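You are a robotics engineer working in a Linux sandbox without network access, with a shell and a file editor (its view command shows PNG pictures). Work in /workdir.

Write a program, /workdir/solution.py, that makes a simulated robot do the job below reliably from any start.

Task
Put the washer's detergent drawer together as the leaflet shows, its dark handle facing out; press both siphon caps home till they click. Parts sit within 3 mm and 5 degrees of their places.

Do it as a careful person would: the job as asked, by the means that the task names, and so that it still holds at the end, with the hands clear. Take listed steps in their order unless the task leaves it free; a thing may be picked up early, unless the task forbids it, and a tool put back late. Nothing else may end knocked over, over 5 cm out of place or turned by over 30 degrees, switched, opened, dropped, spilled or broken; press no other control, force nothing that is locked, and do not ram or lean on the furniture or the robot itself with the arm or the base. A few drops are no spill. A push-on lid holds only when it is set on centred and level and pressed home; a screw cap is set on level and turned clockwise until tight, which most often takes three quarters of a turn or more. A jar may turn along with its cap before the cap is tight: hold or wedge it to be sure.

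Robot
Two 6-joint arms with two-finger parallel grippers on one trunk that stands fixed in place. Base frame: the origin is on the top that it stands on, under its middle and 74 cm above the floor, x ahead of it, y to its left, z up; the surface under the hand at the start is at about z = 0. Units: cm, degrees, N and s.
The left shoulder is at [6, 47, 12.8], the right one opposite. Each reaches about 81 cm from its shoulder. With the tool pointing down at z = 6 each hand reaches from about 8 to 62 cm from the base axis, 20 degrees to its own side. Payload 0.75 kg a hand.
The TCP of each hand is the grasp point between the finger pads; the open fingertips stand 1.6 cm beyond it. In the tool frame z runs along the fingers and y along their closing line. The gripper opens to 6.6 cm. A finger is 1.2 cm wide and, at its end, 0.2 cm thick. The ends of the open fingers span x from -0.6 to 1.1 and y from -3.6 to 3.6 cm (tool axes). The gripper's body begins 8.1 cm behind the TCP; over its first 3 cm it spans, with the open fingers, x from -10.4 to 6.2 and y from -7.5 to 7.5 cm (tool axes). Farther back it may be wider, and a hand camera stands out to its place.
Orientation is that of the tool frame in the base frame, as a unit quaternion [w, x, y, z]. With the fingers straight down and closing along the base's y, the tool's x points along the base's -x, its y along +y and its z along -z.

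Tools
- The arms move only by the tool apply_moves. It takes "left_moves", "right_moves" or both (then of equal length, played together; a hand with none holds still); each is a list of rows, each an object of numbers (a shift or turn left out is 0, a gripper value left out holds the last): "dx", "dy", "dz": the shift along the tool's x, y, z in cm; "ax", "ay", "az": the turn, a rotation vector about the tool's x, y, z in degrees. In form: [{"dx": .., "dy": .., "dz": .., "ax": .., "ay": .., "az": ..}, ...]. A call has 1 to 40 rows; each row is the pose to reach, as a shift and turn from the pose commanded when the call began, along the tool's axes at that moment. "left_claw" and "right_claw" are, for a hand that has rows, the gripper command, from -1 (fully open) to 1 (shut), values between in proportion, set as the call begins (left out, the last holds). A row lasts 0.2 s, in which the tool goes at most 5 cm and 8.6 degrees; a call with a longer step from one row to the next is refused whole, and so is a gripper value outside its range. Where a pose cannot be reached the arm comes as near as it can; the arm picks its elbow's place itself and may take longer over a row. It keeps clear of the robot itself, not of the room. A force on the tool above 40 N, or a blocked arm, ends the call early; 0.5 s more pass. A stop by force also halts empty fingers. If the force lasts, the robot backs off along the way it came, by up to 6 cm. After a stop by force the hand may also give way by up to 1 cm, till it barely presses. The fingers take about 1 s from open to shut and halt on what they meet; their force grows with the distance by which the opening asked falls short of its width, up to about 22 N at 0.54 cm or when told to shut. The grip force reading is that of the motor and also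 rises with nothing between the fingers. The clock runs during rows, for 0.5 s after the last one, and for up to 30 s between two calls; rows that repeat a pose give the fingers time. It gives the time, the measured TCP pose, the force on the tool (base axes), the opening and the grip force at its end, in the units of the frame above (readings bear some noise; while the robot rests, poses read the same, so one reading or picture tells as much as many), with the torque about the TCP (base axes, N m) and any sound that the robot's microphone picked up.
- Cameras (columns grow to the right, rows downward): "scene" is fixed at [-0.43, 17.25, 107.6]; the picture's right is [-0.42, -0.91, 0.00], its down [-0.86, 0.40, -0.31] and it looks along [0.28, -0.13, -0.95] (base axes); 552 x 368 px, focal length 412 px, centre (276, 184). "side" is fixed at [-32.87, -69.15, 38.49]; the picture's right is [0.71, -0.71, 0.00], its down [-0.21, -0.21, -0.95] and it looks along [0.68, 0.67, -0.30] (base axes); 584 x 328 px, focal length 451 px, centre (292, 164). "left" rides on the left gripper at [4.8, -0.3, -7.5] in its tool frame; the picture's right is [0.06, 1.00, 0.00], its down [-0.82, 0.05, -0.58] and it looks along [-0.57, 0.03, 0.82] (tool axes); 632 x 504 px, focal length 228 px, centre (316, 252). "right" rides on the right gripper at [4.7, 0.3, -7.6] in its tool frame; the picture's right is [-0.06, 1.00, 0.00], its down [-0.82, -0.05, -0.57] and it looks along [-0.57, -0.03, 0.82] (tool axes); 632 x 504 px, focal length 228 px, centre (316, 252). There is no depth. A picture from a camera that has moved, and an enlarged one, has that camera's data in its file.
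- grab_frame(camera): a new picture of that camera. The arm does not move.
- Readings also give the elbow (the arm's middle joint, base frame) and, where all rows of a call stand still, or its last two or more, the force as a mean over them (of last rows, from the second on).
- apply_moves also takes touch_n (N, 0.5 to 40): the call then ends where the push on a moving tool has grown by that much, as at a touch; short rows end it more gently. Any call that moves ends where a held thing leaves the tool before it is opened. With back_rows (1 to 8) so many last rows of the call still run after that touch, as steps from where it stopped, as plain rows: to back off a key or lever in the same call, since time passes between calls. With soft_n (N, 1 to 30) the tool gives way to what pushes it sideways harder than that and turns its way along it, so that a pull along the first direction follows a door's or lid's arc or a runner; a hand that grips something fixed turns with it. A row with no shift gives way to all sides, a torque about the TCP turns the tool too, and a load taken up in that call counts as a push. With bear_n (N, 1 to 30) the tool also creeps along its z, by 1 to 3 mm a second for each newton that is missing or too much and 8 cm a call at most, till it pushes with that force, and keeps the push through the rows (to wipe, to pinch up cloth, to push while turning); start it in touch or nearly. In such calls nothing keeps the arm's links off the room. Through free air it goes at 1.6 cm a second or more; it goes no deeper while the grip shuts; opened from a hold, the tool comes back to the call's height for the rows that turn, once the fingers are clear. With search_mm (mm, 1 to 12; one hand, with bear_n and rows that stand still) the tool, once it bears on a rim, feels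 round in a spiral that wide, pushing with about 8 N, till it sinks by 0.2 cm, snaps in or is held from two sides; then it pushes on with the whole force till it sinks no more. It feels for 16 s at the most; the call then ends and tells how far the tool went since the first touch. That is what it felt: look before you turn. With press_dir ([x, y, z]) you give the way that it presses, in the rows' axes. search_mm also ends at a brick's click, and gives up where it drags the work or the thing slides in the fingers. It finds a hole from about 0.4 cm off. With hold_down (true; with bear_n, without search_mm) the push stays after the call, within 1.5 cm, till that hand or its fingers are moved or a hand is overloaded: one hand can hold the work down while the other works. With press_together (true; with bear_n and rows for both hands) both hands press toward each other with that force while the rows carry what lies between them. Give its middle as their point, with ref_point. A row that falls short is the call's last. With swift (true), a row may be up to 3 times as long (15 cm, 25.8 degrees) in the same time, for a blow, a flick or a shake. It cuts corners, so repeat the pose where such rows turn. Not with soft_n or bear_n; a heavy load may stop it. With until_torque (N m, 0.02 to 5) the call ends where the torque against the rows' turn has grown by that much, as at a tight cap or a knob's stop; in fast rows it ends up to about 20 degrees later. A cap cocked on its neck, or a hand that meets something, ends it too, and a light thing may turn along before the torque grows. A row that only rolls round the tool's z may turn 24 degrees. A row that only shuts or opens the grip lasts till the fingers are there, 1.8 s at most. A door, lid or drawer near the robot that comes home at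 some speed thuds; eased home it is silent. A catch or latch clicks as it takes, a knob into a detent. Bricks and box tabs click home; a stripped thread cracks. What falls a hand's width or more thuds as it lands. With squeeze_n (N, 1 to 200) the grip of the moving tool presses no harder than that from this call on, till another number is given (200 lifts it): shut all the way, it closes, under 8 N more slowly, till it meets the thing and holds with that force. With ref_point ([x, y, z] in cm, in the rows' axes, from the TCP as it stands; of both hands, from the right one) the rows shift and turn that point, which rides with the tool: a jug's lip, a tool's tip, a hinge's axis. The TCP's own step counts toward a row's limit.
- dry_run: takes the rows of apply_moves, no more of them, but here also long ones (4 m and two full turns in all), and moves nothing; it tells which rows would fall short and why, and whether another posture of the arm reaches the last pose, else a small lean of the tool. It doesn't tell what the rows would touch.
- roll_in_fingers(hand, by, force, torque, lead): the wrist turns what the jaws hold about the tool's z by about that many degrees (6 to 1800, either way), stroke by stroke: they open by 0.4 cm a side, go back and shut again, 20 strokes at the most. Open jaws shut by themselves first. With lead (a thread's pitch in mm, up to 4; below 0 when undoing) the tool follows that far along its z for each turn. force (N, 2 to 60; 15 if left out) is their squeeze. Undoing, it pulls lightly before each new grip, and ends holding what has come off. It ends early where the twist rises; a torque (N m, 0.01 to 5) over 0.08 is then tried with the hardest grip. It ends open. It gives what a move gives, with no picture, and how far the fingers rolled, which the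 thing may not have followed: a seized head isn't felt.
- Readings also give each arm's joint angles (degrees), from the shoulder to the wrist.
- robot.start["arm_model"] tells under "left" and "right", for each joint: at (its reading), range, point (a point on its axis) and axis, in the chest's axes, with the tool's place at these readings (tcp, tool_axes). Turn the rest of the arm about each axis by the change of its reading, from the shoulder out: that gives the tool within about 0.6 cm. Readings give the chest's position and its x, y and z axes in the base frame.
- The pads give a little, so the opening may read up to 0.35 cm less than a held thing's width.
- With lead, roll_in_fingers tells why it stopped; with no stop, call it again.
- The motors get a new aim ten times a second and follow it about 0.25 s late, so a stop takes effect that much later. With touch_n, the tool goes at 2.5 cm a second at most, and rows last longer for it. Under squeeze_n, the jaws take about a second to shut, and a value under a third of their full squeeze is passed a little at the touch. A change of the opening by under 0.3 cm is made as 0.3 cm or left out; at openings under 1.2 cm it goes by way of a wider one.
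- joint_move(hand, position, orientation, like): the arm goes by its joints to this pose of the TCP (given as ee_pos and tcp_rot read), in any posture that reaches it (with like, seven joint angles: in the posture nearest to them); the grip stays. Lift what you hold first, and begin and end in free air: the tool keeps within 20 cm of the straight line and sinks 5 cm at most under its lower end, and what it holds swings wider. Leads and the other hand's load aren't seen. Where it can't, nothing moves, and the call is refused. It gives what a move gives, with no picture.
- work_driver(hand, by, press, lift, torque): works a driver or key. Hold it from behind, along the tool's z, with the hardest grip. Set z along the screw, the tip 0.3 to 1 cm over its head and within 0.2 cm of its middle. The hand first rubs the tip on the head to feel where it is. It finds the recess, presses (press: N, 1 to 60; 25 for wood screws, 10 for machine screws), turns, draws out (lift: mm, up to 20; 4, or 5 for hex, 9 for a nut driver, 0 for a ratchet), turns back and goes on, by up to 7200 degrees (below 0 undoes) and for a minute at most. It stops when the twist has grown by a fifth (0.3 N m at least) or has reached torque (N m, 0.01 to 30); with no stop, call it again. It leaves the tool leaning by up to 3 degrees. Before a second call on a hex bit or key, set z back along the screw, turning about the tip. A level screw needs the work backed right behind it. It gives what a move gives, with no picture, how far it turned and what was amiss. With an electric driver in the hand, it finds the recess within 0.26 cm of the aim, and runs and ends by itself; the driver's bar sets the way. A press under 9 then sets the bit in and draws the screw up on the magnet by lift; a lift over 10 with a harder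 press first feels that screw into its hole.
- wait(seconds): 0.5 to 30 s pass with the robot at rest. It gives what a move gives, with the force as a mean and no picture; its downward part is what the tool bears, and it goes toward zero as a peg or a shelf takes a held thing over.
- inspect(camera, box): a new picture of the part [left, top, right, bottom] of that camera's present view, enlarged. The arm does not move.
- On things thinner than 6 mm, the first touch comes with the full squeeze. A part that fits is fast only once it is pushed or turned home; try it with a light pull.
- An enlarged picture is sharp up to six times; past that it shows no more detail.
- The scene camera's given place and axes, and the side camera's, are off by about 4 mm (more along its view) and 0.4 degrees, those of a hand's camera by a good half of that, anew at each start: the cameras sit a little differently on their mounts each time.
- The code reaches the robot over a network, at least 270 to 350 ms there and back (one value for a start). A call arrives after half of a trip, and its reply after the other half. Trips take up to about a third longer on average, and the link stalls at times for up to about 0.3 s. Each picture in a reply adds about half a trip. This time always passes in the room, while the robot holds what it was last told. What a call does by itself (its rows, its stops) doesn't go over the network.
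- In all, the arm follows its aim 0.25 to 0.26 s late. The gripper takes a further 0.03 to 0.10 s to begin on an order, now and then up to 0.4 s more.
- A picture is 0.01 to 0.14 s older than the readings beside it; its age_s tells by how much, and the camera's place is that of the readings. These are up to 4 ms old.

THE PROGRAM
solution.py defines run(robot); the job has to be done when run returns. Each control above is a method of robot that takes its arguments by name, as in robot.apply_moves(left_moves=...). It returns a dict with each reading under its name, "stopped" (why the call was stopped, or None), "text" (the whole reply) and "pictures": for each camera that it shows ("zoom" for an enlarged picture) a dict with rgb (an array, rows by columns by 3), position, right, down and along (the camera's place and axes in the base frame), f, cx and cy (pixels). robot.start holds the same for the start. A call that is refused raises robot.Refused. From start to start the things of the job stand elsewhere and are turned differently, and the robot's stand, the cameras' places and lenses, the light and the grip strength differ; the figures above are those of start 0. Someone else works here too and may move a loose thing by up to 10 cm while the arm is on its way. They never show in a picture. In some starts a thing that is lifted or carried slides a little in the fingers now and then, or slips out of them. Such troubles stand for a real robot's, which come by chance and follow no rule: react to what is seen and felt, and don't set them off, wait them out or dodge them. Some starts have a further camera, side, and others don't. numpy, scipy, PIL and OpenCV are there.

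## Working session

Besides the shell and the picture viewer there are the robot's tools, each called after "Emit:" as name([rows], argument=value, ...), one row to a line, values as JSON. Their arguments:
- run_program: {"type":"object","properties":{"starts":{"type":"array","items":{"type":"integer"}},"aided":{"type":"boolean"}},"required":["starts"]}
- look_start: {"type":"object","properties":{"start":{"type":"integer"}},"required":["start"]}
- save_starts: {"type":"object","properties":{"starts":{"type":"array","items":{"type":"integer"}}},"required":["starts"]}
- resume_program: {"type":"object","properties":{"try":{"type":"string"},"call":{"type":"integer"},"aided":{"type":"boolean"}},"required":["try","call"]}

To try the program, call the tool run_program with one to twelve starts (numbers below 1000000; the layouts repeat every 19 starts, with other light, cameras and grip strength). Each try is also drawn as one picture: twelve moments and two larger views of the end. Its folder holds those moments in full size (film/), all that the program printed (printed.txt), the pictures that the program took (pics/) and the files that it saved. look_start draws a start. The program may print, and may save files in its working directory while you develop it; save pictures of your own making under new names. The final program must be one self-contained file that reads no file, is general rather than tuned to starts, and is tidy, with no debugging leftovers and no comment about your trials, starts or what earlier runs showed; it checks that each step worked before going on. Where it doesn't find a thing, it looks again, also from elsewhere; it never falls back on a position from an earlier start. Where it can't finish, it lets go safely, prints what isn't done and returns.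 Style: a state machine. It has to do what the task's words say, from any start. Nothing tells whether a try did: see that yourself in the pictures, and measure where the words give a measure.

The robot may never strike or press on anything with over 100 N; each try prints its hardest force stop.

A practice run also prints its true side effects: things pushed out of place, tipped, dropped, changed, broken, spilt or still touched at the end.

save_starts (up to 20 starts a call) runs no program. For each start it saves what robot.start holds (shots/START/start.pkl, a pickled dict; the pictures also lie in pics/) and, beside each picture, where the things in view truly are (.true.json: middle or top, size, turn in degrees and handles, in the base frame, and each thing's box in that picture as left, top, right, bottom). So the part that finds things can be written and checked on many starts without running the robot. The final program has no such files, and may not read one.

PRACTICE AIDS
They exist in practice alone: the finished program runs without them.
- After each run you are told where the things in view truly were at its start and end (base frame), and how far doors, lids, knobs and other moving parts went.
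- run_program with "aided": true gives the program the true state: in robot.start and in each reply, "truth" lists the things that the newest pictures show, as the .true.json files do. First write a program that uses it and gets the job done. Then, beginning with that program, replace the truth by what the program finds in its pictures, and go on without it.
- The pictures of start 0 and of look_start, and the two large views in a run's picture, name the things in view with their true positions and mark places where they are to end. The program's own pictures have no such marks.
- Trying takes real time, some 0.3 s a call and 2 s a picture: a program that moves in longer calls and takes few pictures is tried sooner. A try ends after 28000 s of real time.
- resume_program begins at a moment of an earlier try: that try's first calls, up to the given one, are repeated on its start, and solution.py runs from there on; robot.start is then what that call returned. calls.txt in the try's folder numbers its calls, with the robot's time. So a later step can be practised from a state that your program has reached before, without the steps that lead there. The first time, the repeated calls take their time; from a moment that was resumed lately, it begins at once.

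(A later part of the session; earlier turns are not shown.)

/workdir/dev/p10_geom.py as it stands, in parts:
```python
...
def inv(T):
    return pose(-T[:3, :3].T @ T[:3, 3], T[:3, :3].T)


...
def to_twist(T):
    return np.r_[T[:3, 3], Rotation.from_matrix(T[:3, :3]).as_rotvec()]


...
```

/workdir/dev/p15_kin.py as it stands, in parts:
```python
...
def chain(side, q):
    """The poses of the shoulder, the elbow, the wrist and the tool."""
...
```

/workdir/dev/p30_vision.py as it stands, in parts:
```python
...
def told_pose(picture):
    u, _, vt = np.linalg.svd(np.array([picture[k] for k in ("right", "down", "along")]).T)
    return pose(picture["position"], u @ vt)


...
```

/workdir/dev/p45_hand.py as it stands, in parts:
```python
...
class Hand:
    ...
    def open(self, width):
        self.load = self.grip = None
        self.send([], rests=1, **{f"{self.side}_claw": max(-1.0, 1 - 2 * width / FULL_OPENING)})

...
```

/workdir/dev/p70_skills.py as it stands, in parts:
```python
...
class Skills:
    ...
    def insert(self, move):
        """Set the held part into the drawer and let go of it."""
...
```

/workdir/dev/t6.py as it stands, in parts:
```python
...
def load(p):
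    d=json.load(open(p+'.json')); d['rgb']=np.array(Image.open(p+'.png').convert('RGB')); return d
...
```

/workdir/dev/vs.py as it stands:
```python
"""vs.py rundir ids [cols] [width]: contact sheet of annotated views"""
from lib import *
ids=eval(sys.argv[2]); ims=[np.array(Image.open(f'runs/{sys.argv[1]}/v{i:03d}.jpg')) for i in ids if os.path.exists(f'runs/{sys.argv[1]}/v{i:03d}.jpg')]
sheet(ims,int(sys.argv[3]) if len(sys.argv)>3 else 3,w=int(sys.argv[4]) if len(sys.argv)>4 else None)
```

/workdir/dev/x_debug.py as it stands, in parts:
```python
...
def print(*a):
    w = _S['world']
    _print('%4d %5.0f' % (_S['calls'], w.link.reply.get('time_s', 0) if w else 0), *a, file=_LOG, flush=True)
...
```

```bash
cd /workdir && cat dev/p70_skills.py dev/p80_machine.py dev/x_debug.py; cat dev/lg.sh
```

```text
# ----------------------------------------------------------------------------
# What the hands can do
# ----------------------------------------------------------------------------

PRESS_GRIPS = top_grips(shift(z=CAP_LENGTH + 0.5), 0.0, (0, 12, 24, 36))


class Skills:
    """Single steps of the job. Each checks its result and raises Trouble if that is wrong."""

    def __init__(self, world):
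        self.world, self.rng = world, np.random.default_rng(0)

    def home(self, hand):
        return pose((26, -47 * SIDE[hand.side], 27)) @ tool_down(0)

    def go(self, hand, goals, margin=MARGIN, room=None):
        """Take the arm through free air to the first of these joint readings that it can get to."""
        room = room or self.world.room(beside=hand)
        for goal in goals:
            route = None if goal is None else plan_route(hand, room, goal, self.rng, margin)
            if route:
                return hand.travel(route)
        raise Trouble(f"the {hand.side} arm finds no free way")

    def go_to(self, hand, T):
        self.go(hand, [hand.calibration.readings_for(T)])

    def go_home(self, *hands):
        for hand in hands or self.world.hands:
            if gap(hand.tool(), self.home(hand))[0] > 6:
                self.go_to(hand, self.home(hand))

    def sight(self, hand, view):
        """Take over where a view's camera has turned out to be."""
        hand.drift = view.camera.T @ inv(hand.calibration.camera(hand.joints()))

    def calibrate(self, hand):
        """Learn how the arm truly stands, from looks at the drawer in varied postures."""
        world, calibration, drawer = self.world, hand.calibration, self.world.drawer
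        for _ in range(10):
            margin = 2.5 if len(calibration.sightings) > 1 else 5.0
            fault = lambda q, eye: -0.4 * np.linalg.slogdet(calibration.doubt(q))[1]
            self.go(hand, viewpoints(hand, world.room(beside=hand), drawer.middle(), self.rng, fault,
                                     (24, 34), (0, 45), margin), margin)
            view = world.view(hand, globe(drawer.middle(), drawer.radius + margin))
            if hand.side not in world.gains:
                world.gains[hand.side] = white_balance(view.rgb)
                view = world.view(hand, globe(drawer.middle(), drawer.radius + margin))
            q, told = hand.joints(), view.camera.T
            errors = [np.zeros(6), *self.rng.multivariate_normal(np.zeros(6), calibration.doubt(q), 14)]
            quality, covariance = best_fit([(view, drawer)], [[(view.camera, told @ from_twist(e))] for e in errors],
                                           lambda: [Tie(view.camera, 2, 5)], world.known(), view.f / 12, 0.85)
            if quality > 0.75:
                calibration.learn(q, view.camera.T, covariance)
            if len(calibration.sightings) == 5:
                return
        raise Trouble(f"the {hand.side} camera does not see the drawer well")

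    def look_at(self, hand, thing):
        """Find the hand's pose relative to a thing that rests on the table."""
        world, was = self.world, thing.T
        view = world.view(hand, globe(thing.middle(), thing.radius + 2.0))
        told, reach = view.camera.T, 0.8 * view.f / np.linalg.norm(thing.middle() - view.camera.T[:3, 3])
        slides = [(0, 0), (0.8, 0), (-0.8, 0), (0, 0.8), (0, -0.8)]
        quality, _ = best_fit([(view, thing)], [[(view.camera, told), (thing, shift(*s) @ was)] for s in slides],
                              lambda: [Tie(view.camera, 0.25, 0.25), table_tie(thing, 0.5, 5)], world.known(), reach, 0.75)
        if quality < 0.55:
            thing.T = was
            raise Trouble(f"the {thing.name} is not where it was")
        world.put(thing, thing.T)
        self.sight(hand, view)
        return view

    def examine(self, part):
        """Find out which way round a part lies, by a look at either of its two telling sides."""
        world, options = self.world, []
        others = world.known(part)

        def fault(q, eye):
            costs = []
            for T in (part.T, part.T @ part.face.backward):
                spots = carry(T, part.face.spots)
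                angle = angle_between(eye - spots.mean(0), T[:3, :3] @ part.face.normal)
                costs.append(math.inf if angle > 64 else angle / 20 + 10 * (1 - in_sight(eye, spots, others).mean()))
            return min(costs)

        for hand in sorted(world.hands, key=lambda hand: SIDE[hand.side] * part.T[1, 3]):
            goals = viewpoints(hand, world.room(beside=hand), part.middle(), self.rng, fault, (19, 34), (25, 65))
            for _ in range(2 if goals else 0):
                self.go(hand, goals)
                verdict = facing(self.look_at(hand, part), part, others)
                if verdict:
                    part.T, part.examined = part.T if verdict > 0 else part.T @ part.face.backward, True
                    return
                goals = goals[3:] or goals
            self.go_home(hand)
        raise Trouble(f"cannot see which way round the {part.name} lies")

    def take(self, move):
        """Grip a thing on the table."""
        hand, thing, grip = move.hand, move.thing, move.grip
        like = inv(thing.T) @ move.start
        self.go_home(self.world.other(hand))
        hand.open(grip.wide)
        self.go_to(hand, stood_off(move.start @ grip.T))
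        for distance, within in ((2.5, 0.3), (0.0, 0.15)):
            self.look_at(hand, thing)
            hand.settle(stood_off(thing.T @ like @ grip.T, distance), within, tries=4)
        aside, above = hand.miss(thing.T @ like @ grip.T)
        if aside > 0.5 or abs(above) > 0.45:
            raise Trouble(f"the fingers do not get around the {thing.name}")
        slip = to_twist(inv(thing.T @ like @ grip.T) @ hand.tool())
        hand.shut()
        if not grip.width - 0.5 < hand.opening() < grip.width + 0.4:
            raise Trouble(f"the fingers have not closed on the {thing.name}")
        hand.load, hand.grip = thing, grip.T @ from_twist(slip * (1, 0, 1, 0, 1, 0))

    def lift(self, hand, height=3.5):
        hand.load.lifted = True
        hand.step(shift(z=height) @ hand.tool(), learn=False, pace=0.3)

    def let_go(self, hand, grip):
        hand.open(grip.loose)
        hand.step(stood_off(hand.tool(), 2.0), learn=False, pace=0.3)
        hand.step(stood_off(hand.tool(), STAND_OFF - 2.0), learn=False)

    def lay_down(self, move):
        """Put the held part on the table."""
        hand, T = move.hand, move.end @ move.hand.grip
        self.go_to(hand, shift(z=3.5) @ T)
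        hand.settle(shift(z=0.8) @ T, 0.2, tries=3)
        hand.step(shift(z=-0.15) @ T, learn=False, pace=0.2)
        self.let_go(hand, move.grip)
        move.thing.T = move.end

    def post_watcher(self, hand, seat):
        """Have the other hand watch, from the side, how the held part meets the drawer."""
        world, part, watcher = self.world, hand.load, self.world.other(hand)
        poses = [shift(z=height) @ seat @ hand.grip for height in (part.let_go, part.entry + 0.5)]
        arms = [arm_balls(hand.links(q), FULL_OPENING / 2) for q in map(hand.solve, poses + [stood_off(poses[0])]) if q is not None]
        room = world.room(beside=watcher)
        room = Room(room.groups, np.concatenate([room.balls, *arms]))
        points = carry(shift(z=part.entry + 0.5) @ seat, np.r_[part.feet, part.feet + 2 * UP])
        others, across = world.known(part), poses[0][:3, 1]

        def fault(q, eye):
            way = eye - points.mean(0)
            return (6 * hidden_share(eye, points, others, arms[-2]) + 3 * (1 - abs(unit(way) @ across))
                    + abs(angle_between(way, UP) - 50) / 25 + np.linalg.norm(way) / 12)

        watcher.open(FULL_OPENING)
        self.go(watcher, viewpoints(watcher, room, points.mean(0), self.rng, fault, (19, 36), (25, 70)))
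        return watcher

    def observe(self, hand, watcher, part, first=False):
        """Find a part, and both hands, relative to the drawer."""
        world, was = self.world, part.T
        around = np.r_[globe(part.middle(), part.radius + 1.5), globe(carry(world.drawer.T, part.seat[:3, 3]), 8.0)]
        views = [world.view(some, around) for some in (hand, watcher)]
        part.T = was = hand.tool() @ inv(hand.grip) if hand.load is part else was
        reach = 0.035 * max(view.f for view in views)
        loose = 0.4 if first else 0.15
        ties = lambda: [Tie(view.camera, loose, loose) for view in views]
        fit([(view, world.drawer) for view in views], ties(), world.known(), reach * (1.5 if first else 0.6))
        if hand.load is part:
            was = views[0].camera.T @ inv(hand.calibration.mount()) @ inv(hand.grip)
        tool = hand.tool()
        slips = [(0, 0), (0.6, 0), (0, 12), (0, -12), (0.6, 25), (0.6, -25), (1.2, 0)]
        cameras = [(view.camera, view.camera.T) for view in views]
        starts = [cameras + [(part, tool @ shift(z=z) @ turn("y", angle) @ inv(tool) @ was)] for z, angle in slips]
        pairs = [(view, thing) for view in views for thing in (part, world.drawer)]
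        results = []
        for start in starts:
            for node, T in start:
                node.T = T
            edges, _ = fit(pairs, ties() + [Tie(part, 0.3, (4, 4, 0.1 if part.shape.rods else 4))], world.known(), reach)
            results.append((share(edges[0::2]), share(edges[1::2]), [node.T for node, _ in start]))
            if results[-1][0] > 0.72:
                break
        on_part, on_drawer, poses = max(results, key=lambda result: result[0])
        if on_drawer < GOOD_FIT or on_part < 0.5:
            part.T = was
            raise Trouble("the drawer is not where it was" if on_drawer < GOOD_FIT else f"the {part.name} is not to be seen")
        for (node, _), T in zip(starts[0], poses):
            node.T = T
        for some, view in zip((hand, watcher), views):
            self.sight(some, view)
        if hand.load is part:
            hand.grip = inv(part.T) @ hand.tool()

    def insert(self, move):
        """Set the held part into the drawer and let go of it."""
        world, hand, part = self.world, move.hand, move.thing
        seat = move.end
        aim = lambda height: shift(z=height) @ seat @ hand.grip
        feet = lambda: carry(inv(hand.grip), part.feet)
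        height = lambda: carry(inv(seat) @ part.T, part.feet)[:, 2]
        self.go_to(hand, aim(part.entry + 3.0))
        watcher = self.post_watcher(hand, seat)
        self.observe(hand, watcher, part, first=True)
        for attempt in range(8):
            hand.settle(aim(part.entry + 0.5), 0.1, feet(), tries=3)
            self.observe(hand, watcher, part)
            hand.settle(aim(part.entry + 0.35), 0.07, feet(), tries=6)
            level = part.entry + 0.35
            while level > part.let_go - 0.2:
                level = max(level - 1.1, part.let_go - 0.2)
                hand.step(aim(level), learn=False, pace=0.2)
                if hand.miss(aim(level), feet())[1] > 0.55:
                    break
            self.observe(hand, watcher, part)
            if height().max() < part.let_go + 0.3:
                break
            hand.step(aim(part.entry + 0.8), learn=False, pace=0.3)
        else:
            raise Trouble(f"the {part.name} does not go in")
        self.let_go(hand, move.grip)
        part.T = seat
        self.observe(hand, watcher, part)
        part.seated, part.T_in_drawer = True, inv(world.drawer.T) @ part.T

    def press(self, cap):
        """Press a cap down with the shut fingertips till it clicks."""
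        world = self.world
        options = holds(world.hands, world.room(cap), cap, cap.T, itertools.product(world.hands, PRESS_GRIPS), letting_go=True)
        if not options:
            raise Trouble(f"no hand reaches the top of the {cap.name}")
        (hand, grip), (_, like) = min(options.items(), key=lambda item: item[1][0])
        like = inv(cap.T) @ like
        self.go_home(world.other(hand))
        hand.shut()
        self.go_to(hand, shift(z=3.0) @ cap.T @ like @ grip.T)
        view = world.view(hand, globe(cap.middle(), 9.0))
        fit([(view, world.drawer), (view, cap)], [Tie(view.camera, 0.4, 0.4)], world.known(), 0.05 * view.f)
        self.sight(hand, view)
        T = cap.T @ like @ grip.T
        hand.settle(T, 0.12, hand.TIPS[:1])
        hand.step(shift(z=-0.8) @ T, learn=False, pace=0.2)
        for force in (8, 14, 20, 26, 32):
            hand.push(-force * UP)
            print("PUSH", force, np.array(hand.miss(T, hand.TIPS[:1])), world.link.reply[hand.side + "_ft_force"])
            if "click" in world.link.reply["text"]:
                break
        hand.step(shift(z=3.0) @ T, learn=False, pace=0.3)
        cap.pressed = True
# ----------------------------------------------------------------------------
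# The job, as a state machine: each state does its work and names the next
# ----------------------------------------------------------------------------

class Job:
    def __init__(self, robot):
        self.world = World(robot)
        self.skills = Skills(self.world)
        self.part = self.move = None

    def run(self):
        state = self.clear_view
        while state:
            state = state()

    def clear_view(self):
        for hand in self.world.hands:
            hand.step(self.skills.home(hand), learn=False, pace=0.8)
        return self.survey

    def survey(self):
        missing = self.world.survey()
        if missing:
            raise Trouble(f"cannot find the {missing[0].name}")
        return self.calibrate

    def calibrate(self):
        for hand in self.world.hands:
            self.skills.calibrate(hand)
            self.skills.go_home(hand)
        return self.choose

    def choose(self):
        self.skills.go_home()
        self.part = next((part for part in self.world.parts if not part.seated), None)
        if self.part is None:
            return None
        missing = self.world.survey([self.world.drawer, self.part])
        if missing:
            raise Trouble(f"cannot find the {missing[0].name}")
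        if self.part.face and not self.part.examined:
            self.skills.examine(self.part)
        self.move = plan_move(self.world, self.part, self.skills.rng)
        if self.move is None:
            raise Trouble(f"no hand can take the {self.part.name}")
        return self.take

    def take(self):
        self.skills.take(self.move)
        return {"seat": self.insert, "park": self.lay_down}[self.move.purpose]

    def lay_down(self):
        self.skills.lift(self.move.hand)
        self.skills.lay_down(self.move)
        return self.choose

    def insert(self):
        self.skills.lift(self.move.hand)
        self.skills.insert(self.move)
        return self.press if self.part.let_go else self.choose

    def press(self):
        self.skills.press(self.part)
        return self.choose


def run(robot):
    Job(robot).run()
import pickle, sys, time, traceback, os
np.set_printoptions(precision=2, suppress=True, linewidth=200)
_LOG = open('log.txt', 'w'); _S = dict(n=0, calls=0, pics=0, world=None, depth=0, t0=time.time()); _KEEP = {}
_print = print
def print(*a):
    w = _S['world']
    _print('%4d %5.0f' % (_S['calls'], w.link.reply.get('time_s', 0) if w else 0), *a, file=_LOG, flush=True)
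def _say(*a):
    print(*a); _print(*a)
def _draw(view, edges, text):
    im = np.ascontiguousarray((255 * (view.rgb.clip(0, 255) / 255) ** 0.75).astype(np.uint8))
    for e in edges:
        if e.view is not view or not len(e.p): continue
        u = view.pixels(carry(e.part.T, e.p))
        ok = ((np.abs(e.misfit()[0]) < 2 * e.sharpness()[:, None]) * e.weight).max(1) > 0.2
        for q, o, v in zip(u, ok, e.open):
            cv2.circle(im, tuple(int(x) for x in np.round(q * 16)), 14, (0, 255, 255) if o else (255, 0, 0) if v else (255, 0, 255), -1, cv2.LINE_AA, 4)
    cv2.putText(im, text, (5, 20), 0, 0.6, (255, 255, 0), 2)
    return im[..., ::-1]
_PAIRS = {}
_fit = fit
def fit(pairs, ties, others=(), reach=8.0):
    for v, p in pairs: _PAIRS.setdefault(v, {})[p] = list(others)
    return _fit(pairs, ties, others, reach)
def _flush(tag):
    out = []
    for v, parts in _PAIRS.items():
        ed = [Edges(v, p, [o for o in oth if o.T is not None]).search(4) for p, oth in parts.items() if p.T is not None]
        txt = '%d:%s ' % (v.number, v.name[0]) + ' '.join('%s%.2f' % (e.part.name[:2], share([e])) for e in ed)
        cv2.imwrite('v%03d.jpg' % v.number, _draw(v, ed, txt + ' ' + tag), [1, 88]); out.append(txt)
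        _KEEP[v.number].update(fitted=v.camera.T, poses={t.name: t.T for t in _S['world'].things})
    _PAIRS.clear()
    return ' | '.join(out)
_view = World.view
def _view2(self, hand=None, around=None):
    v = _view(self, hand, around); _S['n'] += 1; v.number, v.name = _S['n'], hand.side if hand else 'scene'
    if hand:
        d = gap(hand.reading() @ hand.calibration.told_mount, v.told)
        if d[0] > 0.03 or d[1] > 0.1: print('   creep', np.array(d))
    _KEEP[v.number] = dict(name=v.name, png=cv2.imencode('.png', v.rgb.clip(0, 255).astype(np.uint8))[1], blind=np.packbits(v.blind > 0), f=v.f, centre=v.centre, camera=v.camera.T,
                           before={t.name: t.T for t in self.things}, q=[h.joints() for h in self.hands], call=_S['calls'])
    return v
World.view = _view2
def _fmt(T):
    v = to_twist(T); return '[%.2f %.2f %.2f|%.1f %.1f %.1f]' % (*v[:3], *np.degrees(v[3:]))
def _wrap(cls, name, after=None, before=None):
    f = getattr(cls, name, None)
    if f is None: return
    def g(self, *a, **k):
        if before: print(before(self, *a, **k))
        try:
            r = f(self, *a, **k)
        except Trouble as t:
            if not hasattr(t, 'said'): t.said = True; print('  !!', name, t, _flush(name))
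            raise
        if after: print(' ', name, after(self, r, *a, **k), _flush(name))
        return r
    g.__name__ = name
    setattr(cls, name, g)
def _rel(part):
    w = _S['world']; T = inv(w.drawer.T @ part.seat) @ part.T
    return _fmt(min((T @ t for t in part.twins), key=lambda X: gap(X, np.eye(4))[1]))
def _mv(m): return '%s %s %s cost %.1f lean %.0f>%.0f' % (m.purpose, m.thing.name, m.hand.side, m.cost, angle_between((m.start @ m.grip.T)[:3, 2], -UP), angle_between((m.end @ m.grip.T)[:3, 2], -UP))
def _drift(h): return _fmt(inv(h.calibration.links(h.joints())[3]) @ h.tool())
_wrap(World, 'confirm', lambda s, r, t, *a, **k: '%s %s %s' % (t.name, r, None if t.T is None else place_of(t, t.T).round(1)))
_wrap(Calibration, 'learn', before=lambda s, q, c, cov: '  learn %s %s %s' % (s.side, _fmt(inv(s.camera(q)) @ c), _flush('cal')))
_wrap(Skills, 'look_at', lambda s, r, h, t: '%s %s drift %s' % (t.name, place_of(t, t.T).round(1), _drift(h)))
_wrap(Skills, 'examine', lambda s, r, p: '%s %s' % (p.name, place_of(p, p.T).round(1)))
_wrap(Skills, 'take', lambda s, r, m: 'opening %.2f slip %s' % (m.hand.opening(), _fmt(inv(m.grip.T) @ m.hand.grip)), lambda s, m: 'TAKE ' + _mv(m))
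_wrap(Skills, 'observe', lambda s, r, h, w, p, **k: '%s grip %s drift %s' % (_rel(p), _fmt(inv(_S['job'].move.grip.T) @ h.grip) if h.load is p else '', _drift(h)))
_wrap(Skills, 'press', lambda s, r, p: '')
_send = Hand._send_rows
def _send2(self, path, options):
    _send(self, path, options)
    if self.load is not None and getattr(self.load, 'seat', None) is not None and np.linalg.norm((inv(_S['world'].drawer.T @ self.load.seat) @ self.load.T)[:2, 3]) < 2:
        print('      at', _rel(self.load), np.round(self.link.reply[self.side + '_ft_force']))
Hand._send_rows = _send2
class _Robot:
    def __init__(s, r): s.r, s.start, s.Refused = r, r.start, r.Refused
    def __getattr__(s, n):
        def g(**k):
            _S['calls'] += 1; r = getattr(s.r, n)(**k)
            odd = {k: v for k, v in r.items() if k not in s.start and k not in ('pictures', 'truth', 'text') and v is not None and 'mean' not in k and 'joints allow' not in k and k != 'taken' and 'times; it' not in k}
            if odd or r.get('stopped'): print('   reply', n, odd, r.get('stopped'))
            if r.get('truth'): _S['truth'] = r['truth']
            return r
        return g
def run(robot):
    try:
        job = _S['job'] = Job(_Robot(robot)); _S['world'] = job.world
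        job.run()
    except Exception:
        print(traceback.format_exc()); _print(traceback.format_exc()[-300:])
    print(_flush('end'))
    pickle.dump(_KEEP, open('views.pkl', 'wb'))
    _say('calls', _S['calls'], 'real %.0f' % (time.time() - _S['t0']), 'seated', sum(p.seated for p in _S['world'].parts))
#!/bin/bash
# lg.sh RUNDIR FROM TO [grep -v pattern]
grep -v -E "^ +(File|r = |self\.|~|job|state)${4:+|$4}" runs/$1/log.txt | awk -v a=${2:-0} -v b=${3:-99999} '$1+0>=a && $1+0<=b' | sed -E 's/-0\./-./g; s/([ [|a-z])0\./\1./g; s/ +/ /g' | cut -c1-200
```

```bash
cd /workdir && ls runs | tail -8; ls runs/017* | head -30; dev/lg.sh $(ls runs | tail -1) 0 999 'confirm' | head -150
```

```text
015_start36
015_start37
016_start0
016_start5
017_start0
017_start12
017_start5
017_start6
runs/017_start0:
calls.txt
film
film.png
log.txt
pics
printed.txt
solution.py
v002.jpg
v003.jpg
v004.jpg
v005.jpg
v006.jpg
v007.jpg
v008.jpg
v010.jpg
v012.jpg
v014.jpg
v015.jpg
v016.jpg
v017.jpg
v018.jpg
v020.jpg
v021.jpg
v022.jpg
v023.jpg
v024.jpg
v026.jpg
v027.jpg
v028.jpg
 21 39 creep [.11 .24]
 22 39 creep [.12 .26]
 22 39 learn left [.05 -.52 -1.17|-.3 -4.1 2.2] 17:l dr.96
 24 48 creep [.24 .18]
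 24 48 learn left [-.91 -.07 -1.08|1.0 -.4 -.8] 18:l dr.95
 27 61 creep [.23 .17]
 27 61 learn left [.28 -.29 .01|-.3 -.9 -.1] 19:l dr.99
 29 70 creep [.14 .24]
 29 70 learn left [.10 -.38 -.24|.1 .4 -.1] 20:l dr.93
 31 78 creep [.05 .06]
 31 78 learn left [.08 .09 -.11|-.0 -.2 .0] 21:l dr.96
 34 92 creep [.12 .13]
 35 92 creep [.11 .15]
 35 92 learn right [1.05 -.41 .38|-.4 -4.0 -1.7] 23:r dr.99
 37 101 creep [.2 .12]
 37 101 learn right [-.24 -.22 -.22|-.0 .2 .1] 24:r dr.97
 39 109 creep [.08 .23]
 39 109 learn right [-.13 -.07 -.02|.3 -.1 -.2] 25:r dr.95
 41 117 creep [.26 .08]
 41 117 learn right [-.04 -.03 .09|-.1 .4 .2] 26:r dr.99
 43 124 creep [.06 .08]
 43 124 learn right [.15 .04 -.14|-.3 .1 -.1] 27:r dr.98
 49 140 creep [.17 .24]
 49 140 look_at blue cap [ 21.3 -8.4 139.3] drift [-.23 .15 -.15|-.0 .0 .0] 31:r bl.71
 49 140 examine blue cap [ 21.3 -8.4 -40.7] 
 49 140 TAKE park blue cap right cost 7.8 lean 20>20
 52 148 creep [.14 .11]
 52 148 look_at blue cap [ 21.7 -8.4 -40.5] drift [-.02 .09 .09|-.0 -.0 -.0] 32:r bl.95
 54 150 creep [.23 .1 ]
 54 150 look_at blue cap [ 21.6 -8.4 -40.6] drift [-.00 .08 .12|-.1 -.1 .0] 33:r bl.96
 56 154 take opening 1.97 slip [.05 .00 .01|.0 -.3 .0] 
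 68 177 TAKE seat blue cap right cost 2.6 lean 43>47
 71 185 creep [.15 .07]
 71 185 look_at blue cap [ 24.4 -26.9 -70.8] drift [.03 .05 -.01|-.0 .1 -.0] 37:r bl.90
 73 187 creep [.18 .08]
 73 187 look_at blue cap [ 24.4 -26.8 -70.9] drift [.05 .05 -.05|-.0 .1 -.0] 38:r bl.89
 75 191 take opening 1.97 slip [.11 .00 -.04|.0 -.1 .0] 
 78 206 at [.05 -.05 5.70|.1 -.7 -.1] [-6. -6. -1.]
 81 214 creep [.18 .14]
 82 214 creep [.17 .12]
 82 214 observe [.09 .09 5.71|-.6 -.9 .0] grip [.11 .03 .06|.5 -.0 -.6] drift [.09 -.13 -.07|-.0 -.2 -.0] 39:r dr.98 bl.89 | 40:l dr.94 bl.84
 83 217 at [-.04 .14 3.34|-.2 -.3 -.2] [2. 2. 1.]
 84 218 at [-.06 .13 3.20|-.5 -.1 -.5] [7. 5. .]
 85 219 at [.10 -.06 3.06|-.4 -.2 .1] [8. 6. .]
 86 219 creep [.14 .23]
 87 219 creep [.14 .12]
 87 219 observe [.09 -.13 3.06|-.3 .1 .2] grip [.10 .01 .06|.3 .4 -.4] drift [.06 -.07 -.04|-.1 -.0 -.1] 41:r dr.97 bl.85 | 42:l dr.93 bl.86
 88 221 at [-.03 -.03 3.52|.4 -.4 .2] [-2. -1. -3.]
 89 223 at [-.09 -.04 3.08|-.1 .7 -.3] [ 1. . 10.]
 90 223 creep [.17 .14]
 91 223 creep [.14 .13]
 91 223 observe [-.10 .01 3.08|-.4 .8 -.5] grip [.09 .02 .05|.5 .5 -.5] drift [.09 -.12 -.08|.0 -.2 .0] 43:r dr.97 bl.79 | 44:l dr.93 bl.88
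 92 226 at [.05 -.05 3.65|-.2 -.2 .0] [-1. . -3.]
 93 226 creep [.2 .32]
 94 226 creep [.13 .14]
 94 226 observe [-.08 -.05 3.86|.1 .1 .3] grip [.08 .01 .07|.4 .7 -.5] drift [-.14 -.16 -.13|.1 -.1 -.4] 45:r dr.97 bl.84 | 46:l dr.92 bl.91
 95 228 at [-.04 .08 3.40|-.1 -.2 -.3] [1. 1. 1.]
 96 230 at [.02 -.03 3.12|-.3 -.1 -.1] [ 8. 8. -1.]
 97 231 at [-.02 .09 3.64|.1 .4 -.1] [-1. -. -3.]
 98 232 at [-.12 .13 3.93|.4 .4 -.0] [-1. -2. 1.]
 99 234 at [.10 -.16 3.32|-.5 -.2 .0] [3. 3. 5.]
 100 235 at [-.11 .05 3.57|.0 .0 -.5] [-5. -6. -1.]
 101 236 at [-.24 .13 3.36|-.3 1.5 -.7] [ 6. 2. 13.]
 102 236 creep [.17 .19]
 103 236 creep [.17 .12]
 103 236 observe [-.21 .10 3.19|-.3 1.3 -.6] grip [.09 .01 .06|.3 .5 -.4] drift [-.01 -.13 -.02|-.2 -.1 -.3] 47:r dr.97 bl.82 | 48:l dr.93 bl.89
 104 239 at [-.12 .08 4.25|-.1 .1 -.1] [-1. -1. -4.]
 105 240 at [-.07 .10 3.90|-.0 -.0 -.1] [5. 5. .]
 106 241 at [.07 -.05 3.55|-.1 -.2 -.1] [ 7. 7. -.]
 107 241 creep [.19 .21]
 108 241 creep [.13 .19]
 108 241 observe [.06 -.09 3.52|-.3 -.3 -.1] grip [.09 .02 .06|.3 .5 -.4] drift [-.00 -.10 .02|-.3 -.2 -.3] 49:r dr.96 bl.82 | 50:l dr.93 bl.88
 109 243 at [-.01 -.05 3.38|.0 .0 .1] [7. 5. 1.]
 110 245 at [-.18 -.02 3.05|-.1 .6 -.3] [-5. -6. 8.]
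 111 245 creep [.18 .14]
 112 245 creep [.14 .06]
 112 245 observe [-.07 -.03 2.23|-.2 .3 -.5] grip [-.50 .03 -.50|.5 .3 -.6] drift [.05 -.04 -.04|-.1 -.2 -.2] 51:r dr.97 bl.51 | 52:l dr.91 bl.79
 113 249 at [.05 -.03 3.71|-.1 -.3 -.0] [-. -1. -2.]
 114 249 creep [.15 .08]
 115 249 creep [.14 .12]
 115 249 observe [-.03 -.04 4.56|.1 .6 .1] grip [.07 -.00 .07|.2 1.0 -.1] drift [-.01 -.05 -.03|-.1 -.1 -.2] 53:r dr.97 bl.88 | 54:l dr.93 bl.81
 116 252 at [.09 -.19 3.14|-.0 -.2 .3] [2. 1. 5.]
 117 253 at [.03 -.13 3.32|.0 -.1 .2] [-5. -5. -.]
 118 254 at [-.09 .01 3.63|.2 .0 .1] [-5. -6. -1.]
 119 255 at [.04 -.09 3.44|-.5 .1 -.1] [4. 3. 2.]
 120 256 at [-.12 .07 3.63|.0 .2 -.0] [-6. -6. -1.]
 121 257 at [-.08 .18 3.55|.1 .1 -.3] [ 7. 5. -1.]
 122 259 at [-.08 .10 3.18|-.3 .8 -.4] [ 3. -. 11.]
 123 259 creep [.2 .18]
 124 259 creep [.14 .06]
 124 259 observe [-.06 -.01 2.38|-.2 -.3 -.4] grip [-.35 .02 -.45|.4 .0 -.3] drift [.05 .03 .07|-.2 -.1 -.1] 55:r dr.97 bl.54 | 56:l dr.93 bl.77
 125 262 at [.20 -.06 3.42|-.4 -.5 .0] [-1. 1. -3.]
 126 263 at [.11 -.01 3.33|-.1 -.2 -.0] [ 9. 7. -1.]
 127 264 at [.09 -.03 3.35|-.0 -.2 -.0] [-1. -2. -2.]
 128 265 at [-.04 -.08 3.50|-.1 .2 -.0] [ 4. 3. -1.]
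 129 265 creep [.19 .22]
 130 265 creep [.14 .06]
 130 265 observe [-.20 .02 4.25|-.1 1.1 .4] grip [.08 -.00 .06|.1 .8 -.1] drift [-.07 -.12 .09|-.5 -.1 -.5] 57:r dr.97 bl.90 | 58:l dr.93 bl.84
 131 268 at [.09 .06 3.19|-.4 -.5 .1] [-2. -3. 2.]
 132 269 at [.02 -.07 3.08|-.3 -.3 -.1] [ 6. 4. -1.]
 133 270 at [-.11 .05 3.79|.2 .2 .1] [-1. -1. -4.]
 134 271 at [-.12 .05 3.76|.2 .3 .0] [6. 5. .]
 135 272 at [.04 -.13 3.03|-.5 -.3 .1] [-6. -4. .]
 136 273 at [.04 -.08 2.92|-.5 -.4 -.3] [ 5. 4. -3.]
 137 275 at [.05 -.05 2.47|.1 .1 .0] [-1. -2. 2.]
 138 276 at [-.01 -.03 1.67|.1 .3 .3] [1. 1. 3.]
 139 277 at [-.02 -.05 1.20|.1 .1 -.1] [1. . .]
 140 277 creep [.3 .15]
 141 277 creep [.12 .08]
 141 277 observe [.03 -.03 1.02|.1 -.2 -.2] grip [.08 .02 .10|.1 .5 -.0] drift [.07 -.10 .23|-.6 -.1 -.3] 59:r dr.90 bl.67 | 60:l dr.88 bl.83
 145 283 creep [.19 .15]
 146 283 creep [.12 .09]
 146 283 observe [-.01 -.06 .12|.4 -.3 .0] grip drift [-.14 -.18 .04|-.6 -.0 -.6] 61:r dr.95 bl.92 | 62:l dr.93 bl.93
 150 299 creep [.22 .14]
 153 304 PUSH 8 [ .02 -.35] [-1.7, 2.9, 6.8]
 154 304 reply apply_moves {'heard': 'snap'} None
 154 306 PUSH 14 [ .04 -.44] [2.7, -3.2, 15.7]
 155 307 PUSH 20 [ . -.45] [1.6, -1.3, 18.5]
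 156 308 PUSH 26 [ .02 -.46] [7.2, -8.1, 30.0]
 157 310 PUSH 32 [ .03 -.47] [6.7, -9.0, 37.6]
 158 313 press 63:l dr.94 bl.44
 164 329 creep [.21 .11]
 164 329 look_at green cap [46.5 4.6 56.3] drift [-.21 -.03 -.08|.0 -.0 .0] 67:l gr.77
 164 329 examine green cap [ 46.5 4.6 -123.7] 
 164 329 TAKE park green cap left cost 9.0 lean 20>20
 167 337 creep [.23 .12]
 167 337 look_at green cap [ 46.6 4.6 -123.6] drift [-.06 -.02 .04|-.0 -.0 -.0] 68:l gr.96
 169 339 creep [.27 .21]
 169 339 look_at green cap [ 46.7 4.6 -123.6] drift [-.09 -.02 .08|-.0 -.1 -.0] 69:l gr.96
 174 345 take opening 1.93 slip [.25 .00 -.33|.0 .4 .0] 
 186 374 TAKE seat green cap left cost 2.6 lean 43>47
 189 381 creep [.11 .18]
 189 381 look_at green cap [12.6 26.1 23. ] drift [-.06 -.03 .05|.0 -.0 .0] 73:l gr.95
 191 384 creep [.15 .2 ]
 191 384 look_at green cap [12.6 26. 22.9] drift [-.00 -.03 -.02|.0 .0 .0] 74:l gr.91
 194 389 take opening 1.99 slip [.08 .00 .03|.0 -.2 .0] 
 196 400 at [-.23 -.05 5.88|-.4 .4 -.1] [ 1. -1. 1.]
 199 407 creep [.17 .13]
 200 407 creep [.07 .09]
 200 407 observe [-.50 .08 5.44|-1.1 -.1 .2] grip [-.03 -.00 .16|.1 1.1 .1] drift [.17 .11 .10|.3 .1 -.1] 75:l dr.96 gr.89 | 76:r dr.97 gr.94
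 201 410 at [.02 -.08 3.38|-.0 .4 -.1] [ 1. -1. 2.]
 202 411 at [-.11 -.21 3.09|-.4 .3 -.1] [ 4. -6. 1.]
 203 412 at [-.11 -.01 3.21|-.2 .4 .2] [-1. 1. -3.]
 204 412 creep [.23 .21]
 205 412 creep [.07 .19]
 205 412 observe [-.06 .06 3.39|.1 1.3 .2] grip [.02 -.02 .13|.0 .2 .2] drift [.00 .16 .02|.1 .1 .1] 77:l dr.97 gr.89 | 78:r dr.97 gr.84
 206 414 at [-.04 .01 3.29|.2 .2 .2] [ 6. -6. -1.]
 207 416 at [.25 .21 3.34|.4 -1.1 .4] [2. . 8.]
 208 416 creep [.17 .14]
 209 416 creep [.11 .13]
```

```bash
cd /workdir && ls runs/017_start6/pics | head -100 | tr '\n' ' '; echo; sed -n 80,100p runs/017_start6/calls.txt | cut -c1-250; cat runs/017_start6/pics/$(ls runs/017_start6/pics | grep json | sed -n 40p)
```

```text
000_left.json 000_left.png 000_right.json 000_right.png 000_scene.json 000_scene.png 000_side.json 000_side.png 007_scene.json 007_scene.png 008_zoom.json 008_zoom.png 009_zoom.json 009_zoom.png 010_zoom.json 010_zoom.png 011_zoom.json 011_zoom.png 012_zoom.json 012_zoom.png 013_zoom.json 013_zoom.png 015_zoom.json 015_zoom.png 016_zoom.json 016_zoom.png 017_zoom.json 017_zoom.png 018_zoom.json 018_zoom.png 019_zoom.json 019_zoom.png 020_zoom.json 020_zoom.png 021_zoom.json 021_zoom.png 022_zoom.json 022_zoom.png 025_zoom.json 025_zoom.png 026_zoom.json 026_zoom.png 029_zoom.json 029_zoom.png 033_zoom.json 033_zoom.png 036_zoom.json 036_zoom.png 039_zoom.json 039_zoom.png 044_zoom.json 044_zoom.png 045_zoom.json 045_zoom.png 048_zoom.json 048_zoom.png 051_zoom.json 051_zoom.png 054_zoom.json 054_zoom.png 057_zoom.json 057_zoom.png 060_scene.json 060_scene.png 061_zoom.json 061_zoom.png 062_zoom.json 062_zoom.png 065_zoom.json 065_zoom.png 069_zoom.json 069_zoom.png 071_zoom.json 071_zoom.png 086_scene.json 086_scene.png 087_zoom.json 087_zoom.png 088_zoom.json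 088_zoom.png 091_zoom.json 091_zoom.png 094_zoom.json 094_zoom.png 104_zoom.json 104_zoom.png 105_zoom.json 105_zoom.png 109_zoom.json 109_zoom.png 110_zoom.json 110_zoom.png 113_zoom.json 113_zoom.png 114_zoom.json 114_zoom.png 117_zoom.json 117_zoom.png 118_zoom.json 118_zoom.png 
80 214.3 s apply_moves
81 214.6 s inspect
82 215.1 s inspect
83 217.0 s apply_moves
84 218.1 s apply_moves
85 219.1 s apply_moves
86 219.4 s inspect
87 219.9 s inspect
88 221.3 s apply_moves
89 223.1 s apply_moves
90 223.5 s inspect
91 224.0 s inspect
92 226.0 s apply_moves
93 226.3 s inspect
94 226.8 s inspect
95 228.4 s apply_moves
96 229.7 s apply_moves
97 231.0 s apply_moves
98 232.5 s apply_moves
99 233.5 s apply_moves
100 234.7 s apply_moves
{"position": [-8.39, -21.27, 125.76], "right": [0.4872, -0.8733, 0.0], "down": [-0.8132, -0.4537, -0.3646], "along": [0.3184, 0.1776, -0.9312], "f": 3033.2, "cx": -234.0, "cy": -335.0, "age_s": 0.034}
```

```bash
cd /workdir && cat > dev/t20.py <<'E'
import sys, json, glob, pickle, numpy as np
sys.path.insert(0,'dev')
from lib import *
np.set_printoptions(precision=2, suppress=True, linewidth=200)
run=sys.argv[1]
K=pickle.load(open(f'runs/{run}/views.pkl','rb'))
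files=sorted(f for f in glob.glob(f'runs/{run}/pics/*.json') if not f.split('/')[-1].startswith('000'))
for (n,k),f in zip(K.items(),files):
    if k['name']=='scene' or n<38 or n>62: continue
    T=told_pose(json.load(open(f)))
    i=0 if k['name']=='left' else 1
    R=chain(k['name'],k['q'][i])[3]
    v=to_twist(inv(R)@T)
    print(n,k['call'],k['name'][0],'told',T[:3,3],'read',R[:3,3],'mount',v[:3],np.degrees(v[3:]))
E
python dev/t20.py 017_start6; cat runs/017_start6/pics/000_left.json; cat runs/017_start6/pics/000_right.json
```

```text
38 73 r told [ 27.7  -32.7   12.98] read [ 27.01 -30.68   4.29] mount [ 4.69  0.4  -7.61] [-26.85 -28.63  90.23]
39 81 r told [43.97 -4.31 13.5 ] read [39.23  3.27 12.33] mount [ 4.73  0.18 -7.67] [-26.93 -28.43  90.2 ]
40 82 l told [47.59 18.72 13.09] read [44.81 10.61 11.05] mount [ 4.69 -0.36 -7.45] [-28.18 -26.34  83.59]
41 86 r told [43.78 -4.4  10.78] read [39.17  3.25  9.66] mount [ 4.71  0.27 -7.67] [-26.87 -28.3   90.19]
42 87 l told [47.63 18.63 13.09] read [44.87 10.53 11.08] mount [ 4.69 -0.34 -7.43] [-27.98 -26.44  83.59]
43 90 r told [43.84 -4.27 10.7 ] read [39.25  3.37  9.68] mount [ 4.73  0.18 -7.62] [-26.98 -28.57  90.21]
44 91 l told [47.64 18.6  13.07] read [44.88 10.49 11.07] mount [ 4.71 -0.34 -7.42] [-28.04 -26.48  83.57]
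45 93 r told [43.85 -4.26 11.63] read [39.13  3.31 10.26] mount [ 4.59  0.14 -7.77] [-26.77 -28.63  89.91]
46 94 l told [47.65 18.58 13.05] read [44.89 10.48 11.07] mount [ 4.71 -0.32 -7.4 ] [-28.04 -26.49  83.58]
47 102 r told [43.95 -4.35 10.74] read [39.4   3.35  9.75] mount [ 4.72  0.17 -7.66] [-26.94 -28.46  90.07]
48 103 l told [47.63 18.56 12.97] read [44.89 10.42 11.01] mount [ 4.75 -0.35 -7.41] [-28.09 -26.35  83.54]
49 107 r told [43.81 -4.45 11.3 ] read [39.19  3.21 10.12] mount [ 4.76  0.21 -7.66] [-27.04 -28.47  90.14]
50 108 l told [47.67 18.52 12.87] read [44.91 10.4  10.91] mount [ 4.73 -0.32 -7.41] [-28.05 -26.47  83.48]
51 111 r told [43.83 -4.32 10.71] read [39.27  3.37  9.64] mount [ 4.75  0.2  -7.64] [-26.97 -28.52  90.16]
52 112 l told [47.66 18.52 12.82] read [44.9  10.39 10.86] mount [ 4.73 -0.33 -7.42] [-28.1  -26.36  83.59]
53 114 r told [43.87 -4.29 12.34] read [39.21  3.3  11.13] mount [ 4.69  0.18 -7.66] [-26.9  -28.53  90.17]
54 115 l told [47.66 18.52 12.77] read [44.89 10.4  10.8 ] mount [ 4.71 -0.33 -7.43] [-28.09 -26.38  83.54]
55 123 r told [43.86 -4.32 10.76] read [39.43  3.35  9.74] mount [ 4.76  0.31 -7.53] [-26.96 -28.45  90.34]
56 124 l told [47.64 18.51 12.71] read [44.89 10.39 10.75] mount [ 4.73 -0.33 -7.41] [-28.05 -26.43  83.67]
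57 129 r told [43.98 -4.38 11.91] read [39.33  3.26 10.86] mount [ 4.74  0.17 -7.65] [-26.99 -28.35  90.19]
58 130 l told [47.64 18.51 12.68] read [44.89 10.39 10.72] mount [ 4.73 -0.33 -7.41] [-28.04 -26.43  83.65]
59 140 r told [43.79 -4.53  8.83] read [39.31  3.22  7.78] mount [ 4.88  0.26 -7.57] [-26.8  -28.52  90.38]
60 141 l told [47.66 18.51 12.64] read [44.88 10.4  10.66] mount [ 4.7  -0.31 -7.43] [-28.03 -26.43  83.61]
61 145 r told [46.27 -8.22 13.1 ] read [41.74 -0.48 11.88] mount [ 4.73  0.2  -7.72] [-26.95 -28.46  90.16]
62 146 l told [47.66 18.51 12.62] read [44.88 10.4  10.64] mount [ 4.7  -0.31 -7.43] [-28.03 -26.43  83.6 ]
{"position": [28.22, 13.04, 33.12], "right": [-0.0597, 0.9982, 0.0114], "down": [0.8219, 0.0427, 0.5681], "along": [0.5666, 0.0432, -0.8229], "f": 227.5, "cx": 316.0, "cy": 252.0, "age_s": 0.045}{"position": [22.67, -9.7, 34.42], "right": [0.0563, 0.9984, -0.0089], "down": [0.8216, -0.0411, 0.5685], "along": [0.5673, -0.0393, -0.8226], "f": 227.5, "cx": 316.0, "cy": 252.0, "age_s": 0.032}
```

```bash
cd /workdir && python dev/vs.py 017_start6 "49 50 51 52 55 56" 2 760
```

```text
Traceback (most recent call last):
  File "/workdir/dev/vs.py", line 3, in <module>
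    ids=eval(sys.argv[2]); ims=[np.array(Image.open(f'runs/{sys.argv[1]}/v{i:03d}.jpg')) for i in ids if os.path.exists(f'runs/{sys.argv[1]}/v{i:03d}.jpg')]
  File "<string>", line 1
    49 50 51 52 55 56
       ^^
SyntaxError: invalid syntax
```

View /workdir/tmp/a.png

```text
The path /workdir/tmp/a.png does not exist. Please provide a valid path.
```

```bash
cd /workdir && cat dev/vs.py; python dev/vs.py 017_start6 "49,50,51,52,55,56" 2 760
```

```text
"""vs.py rundir ids [cols] [width]: contact sheet of annotated views"""
from lib import *
ids=eval(sys.argv[2]); ims=[np.array(Image.open(f'runs/{sys.argv[1]}/v{i:03d}.jpg')) for i in ids if os.path.exists(f'runs/{sys.argv[1]}/v{i:03d}.jpg')]
sheet(ims,int(sys.argv[3]) if len(sys.argv)>3 else 3,w=int(sys.argv[4]) if len(sys.argv)>4 else None)
```

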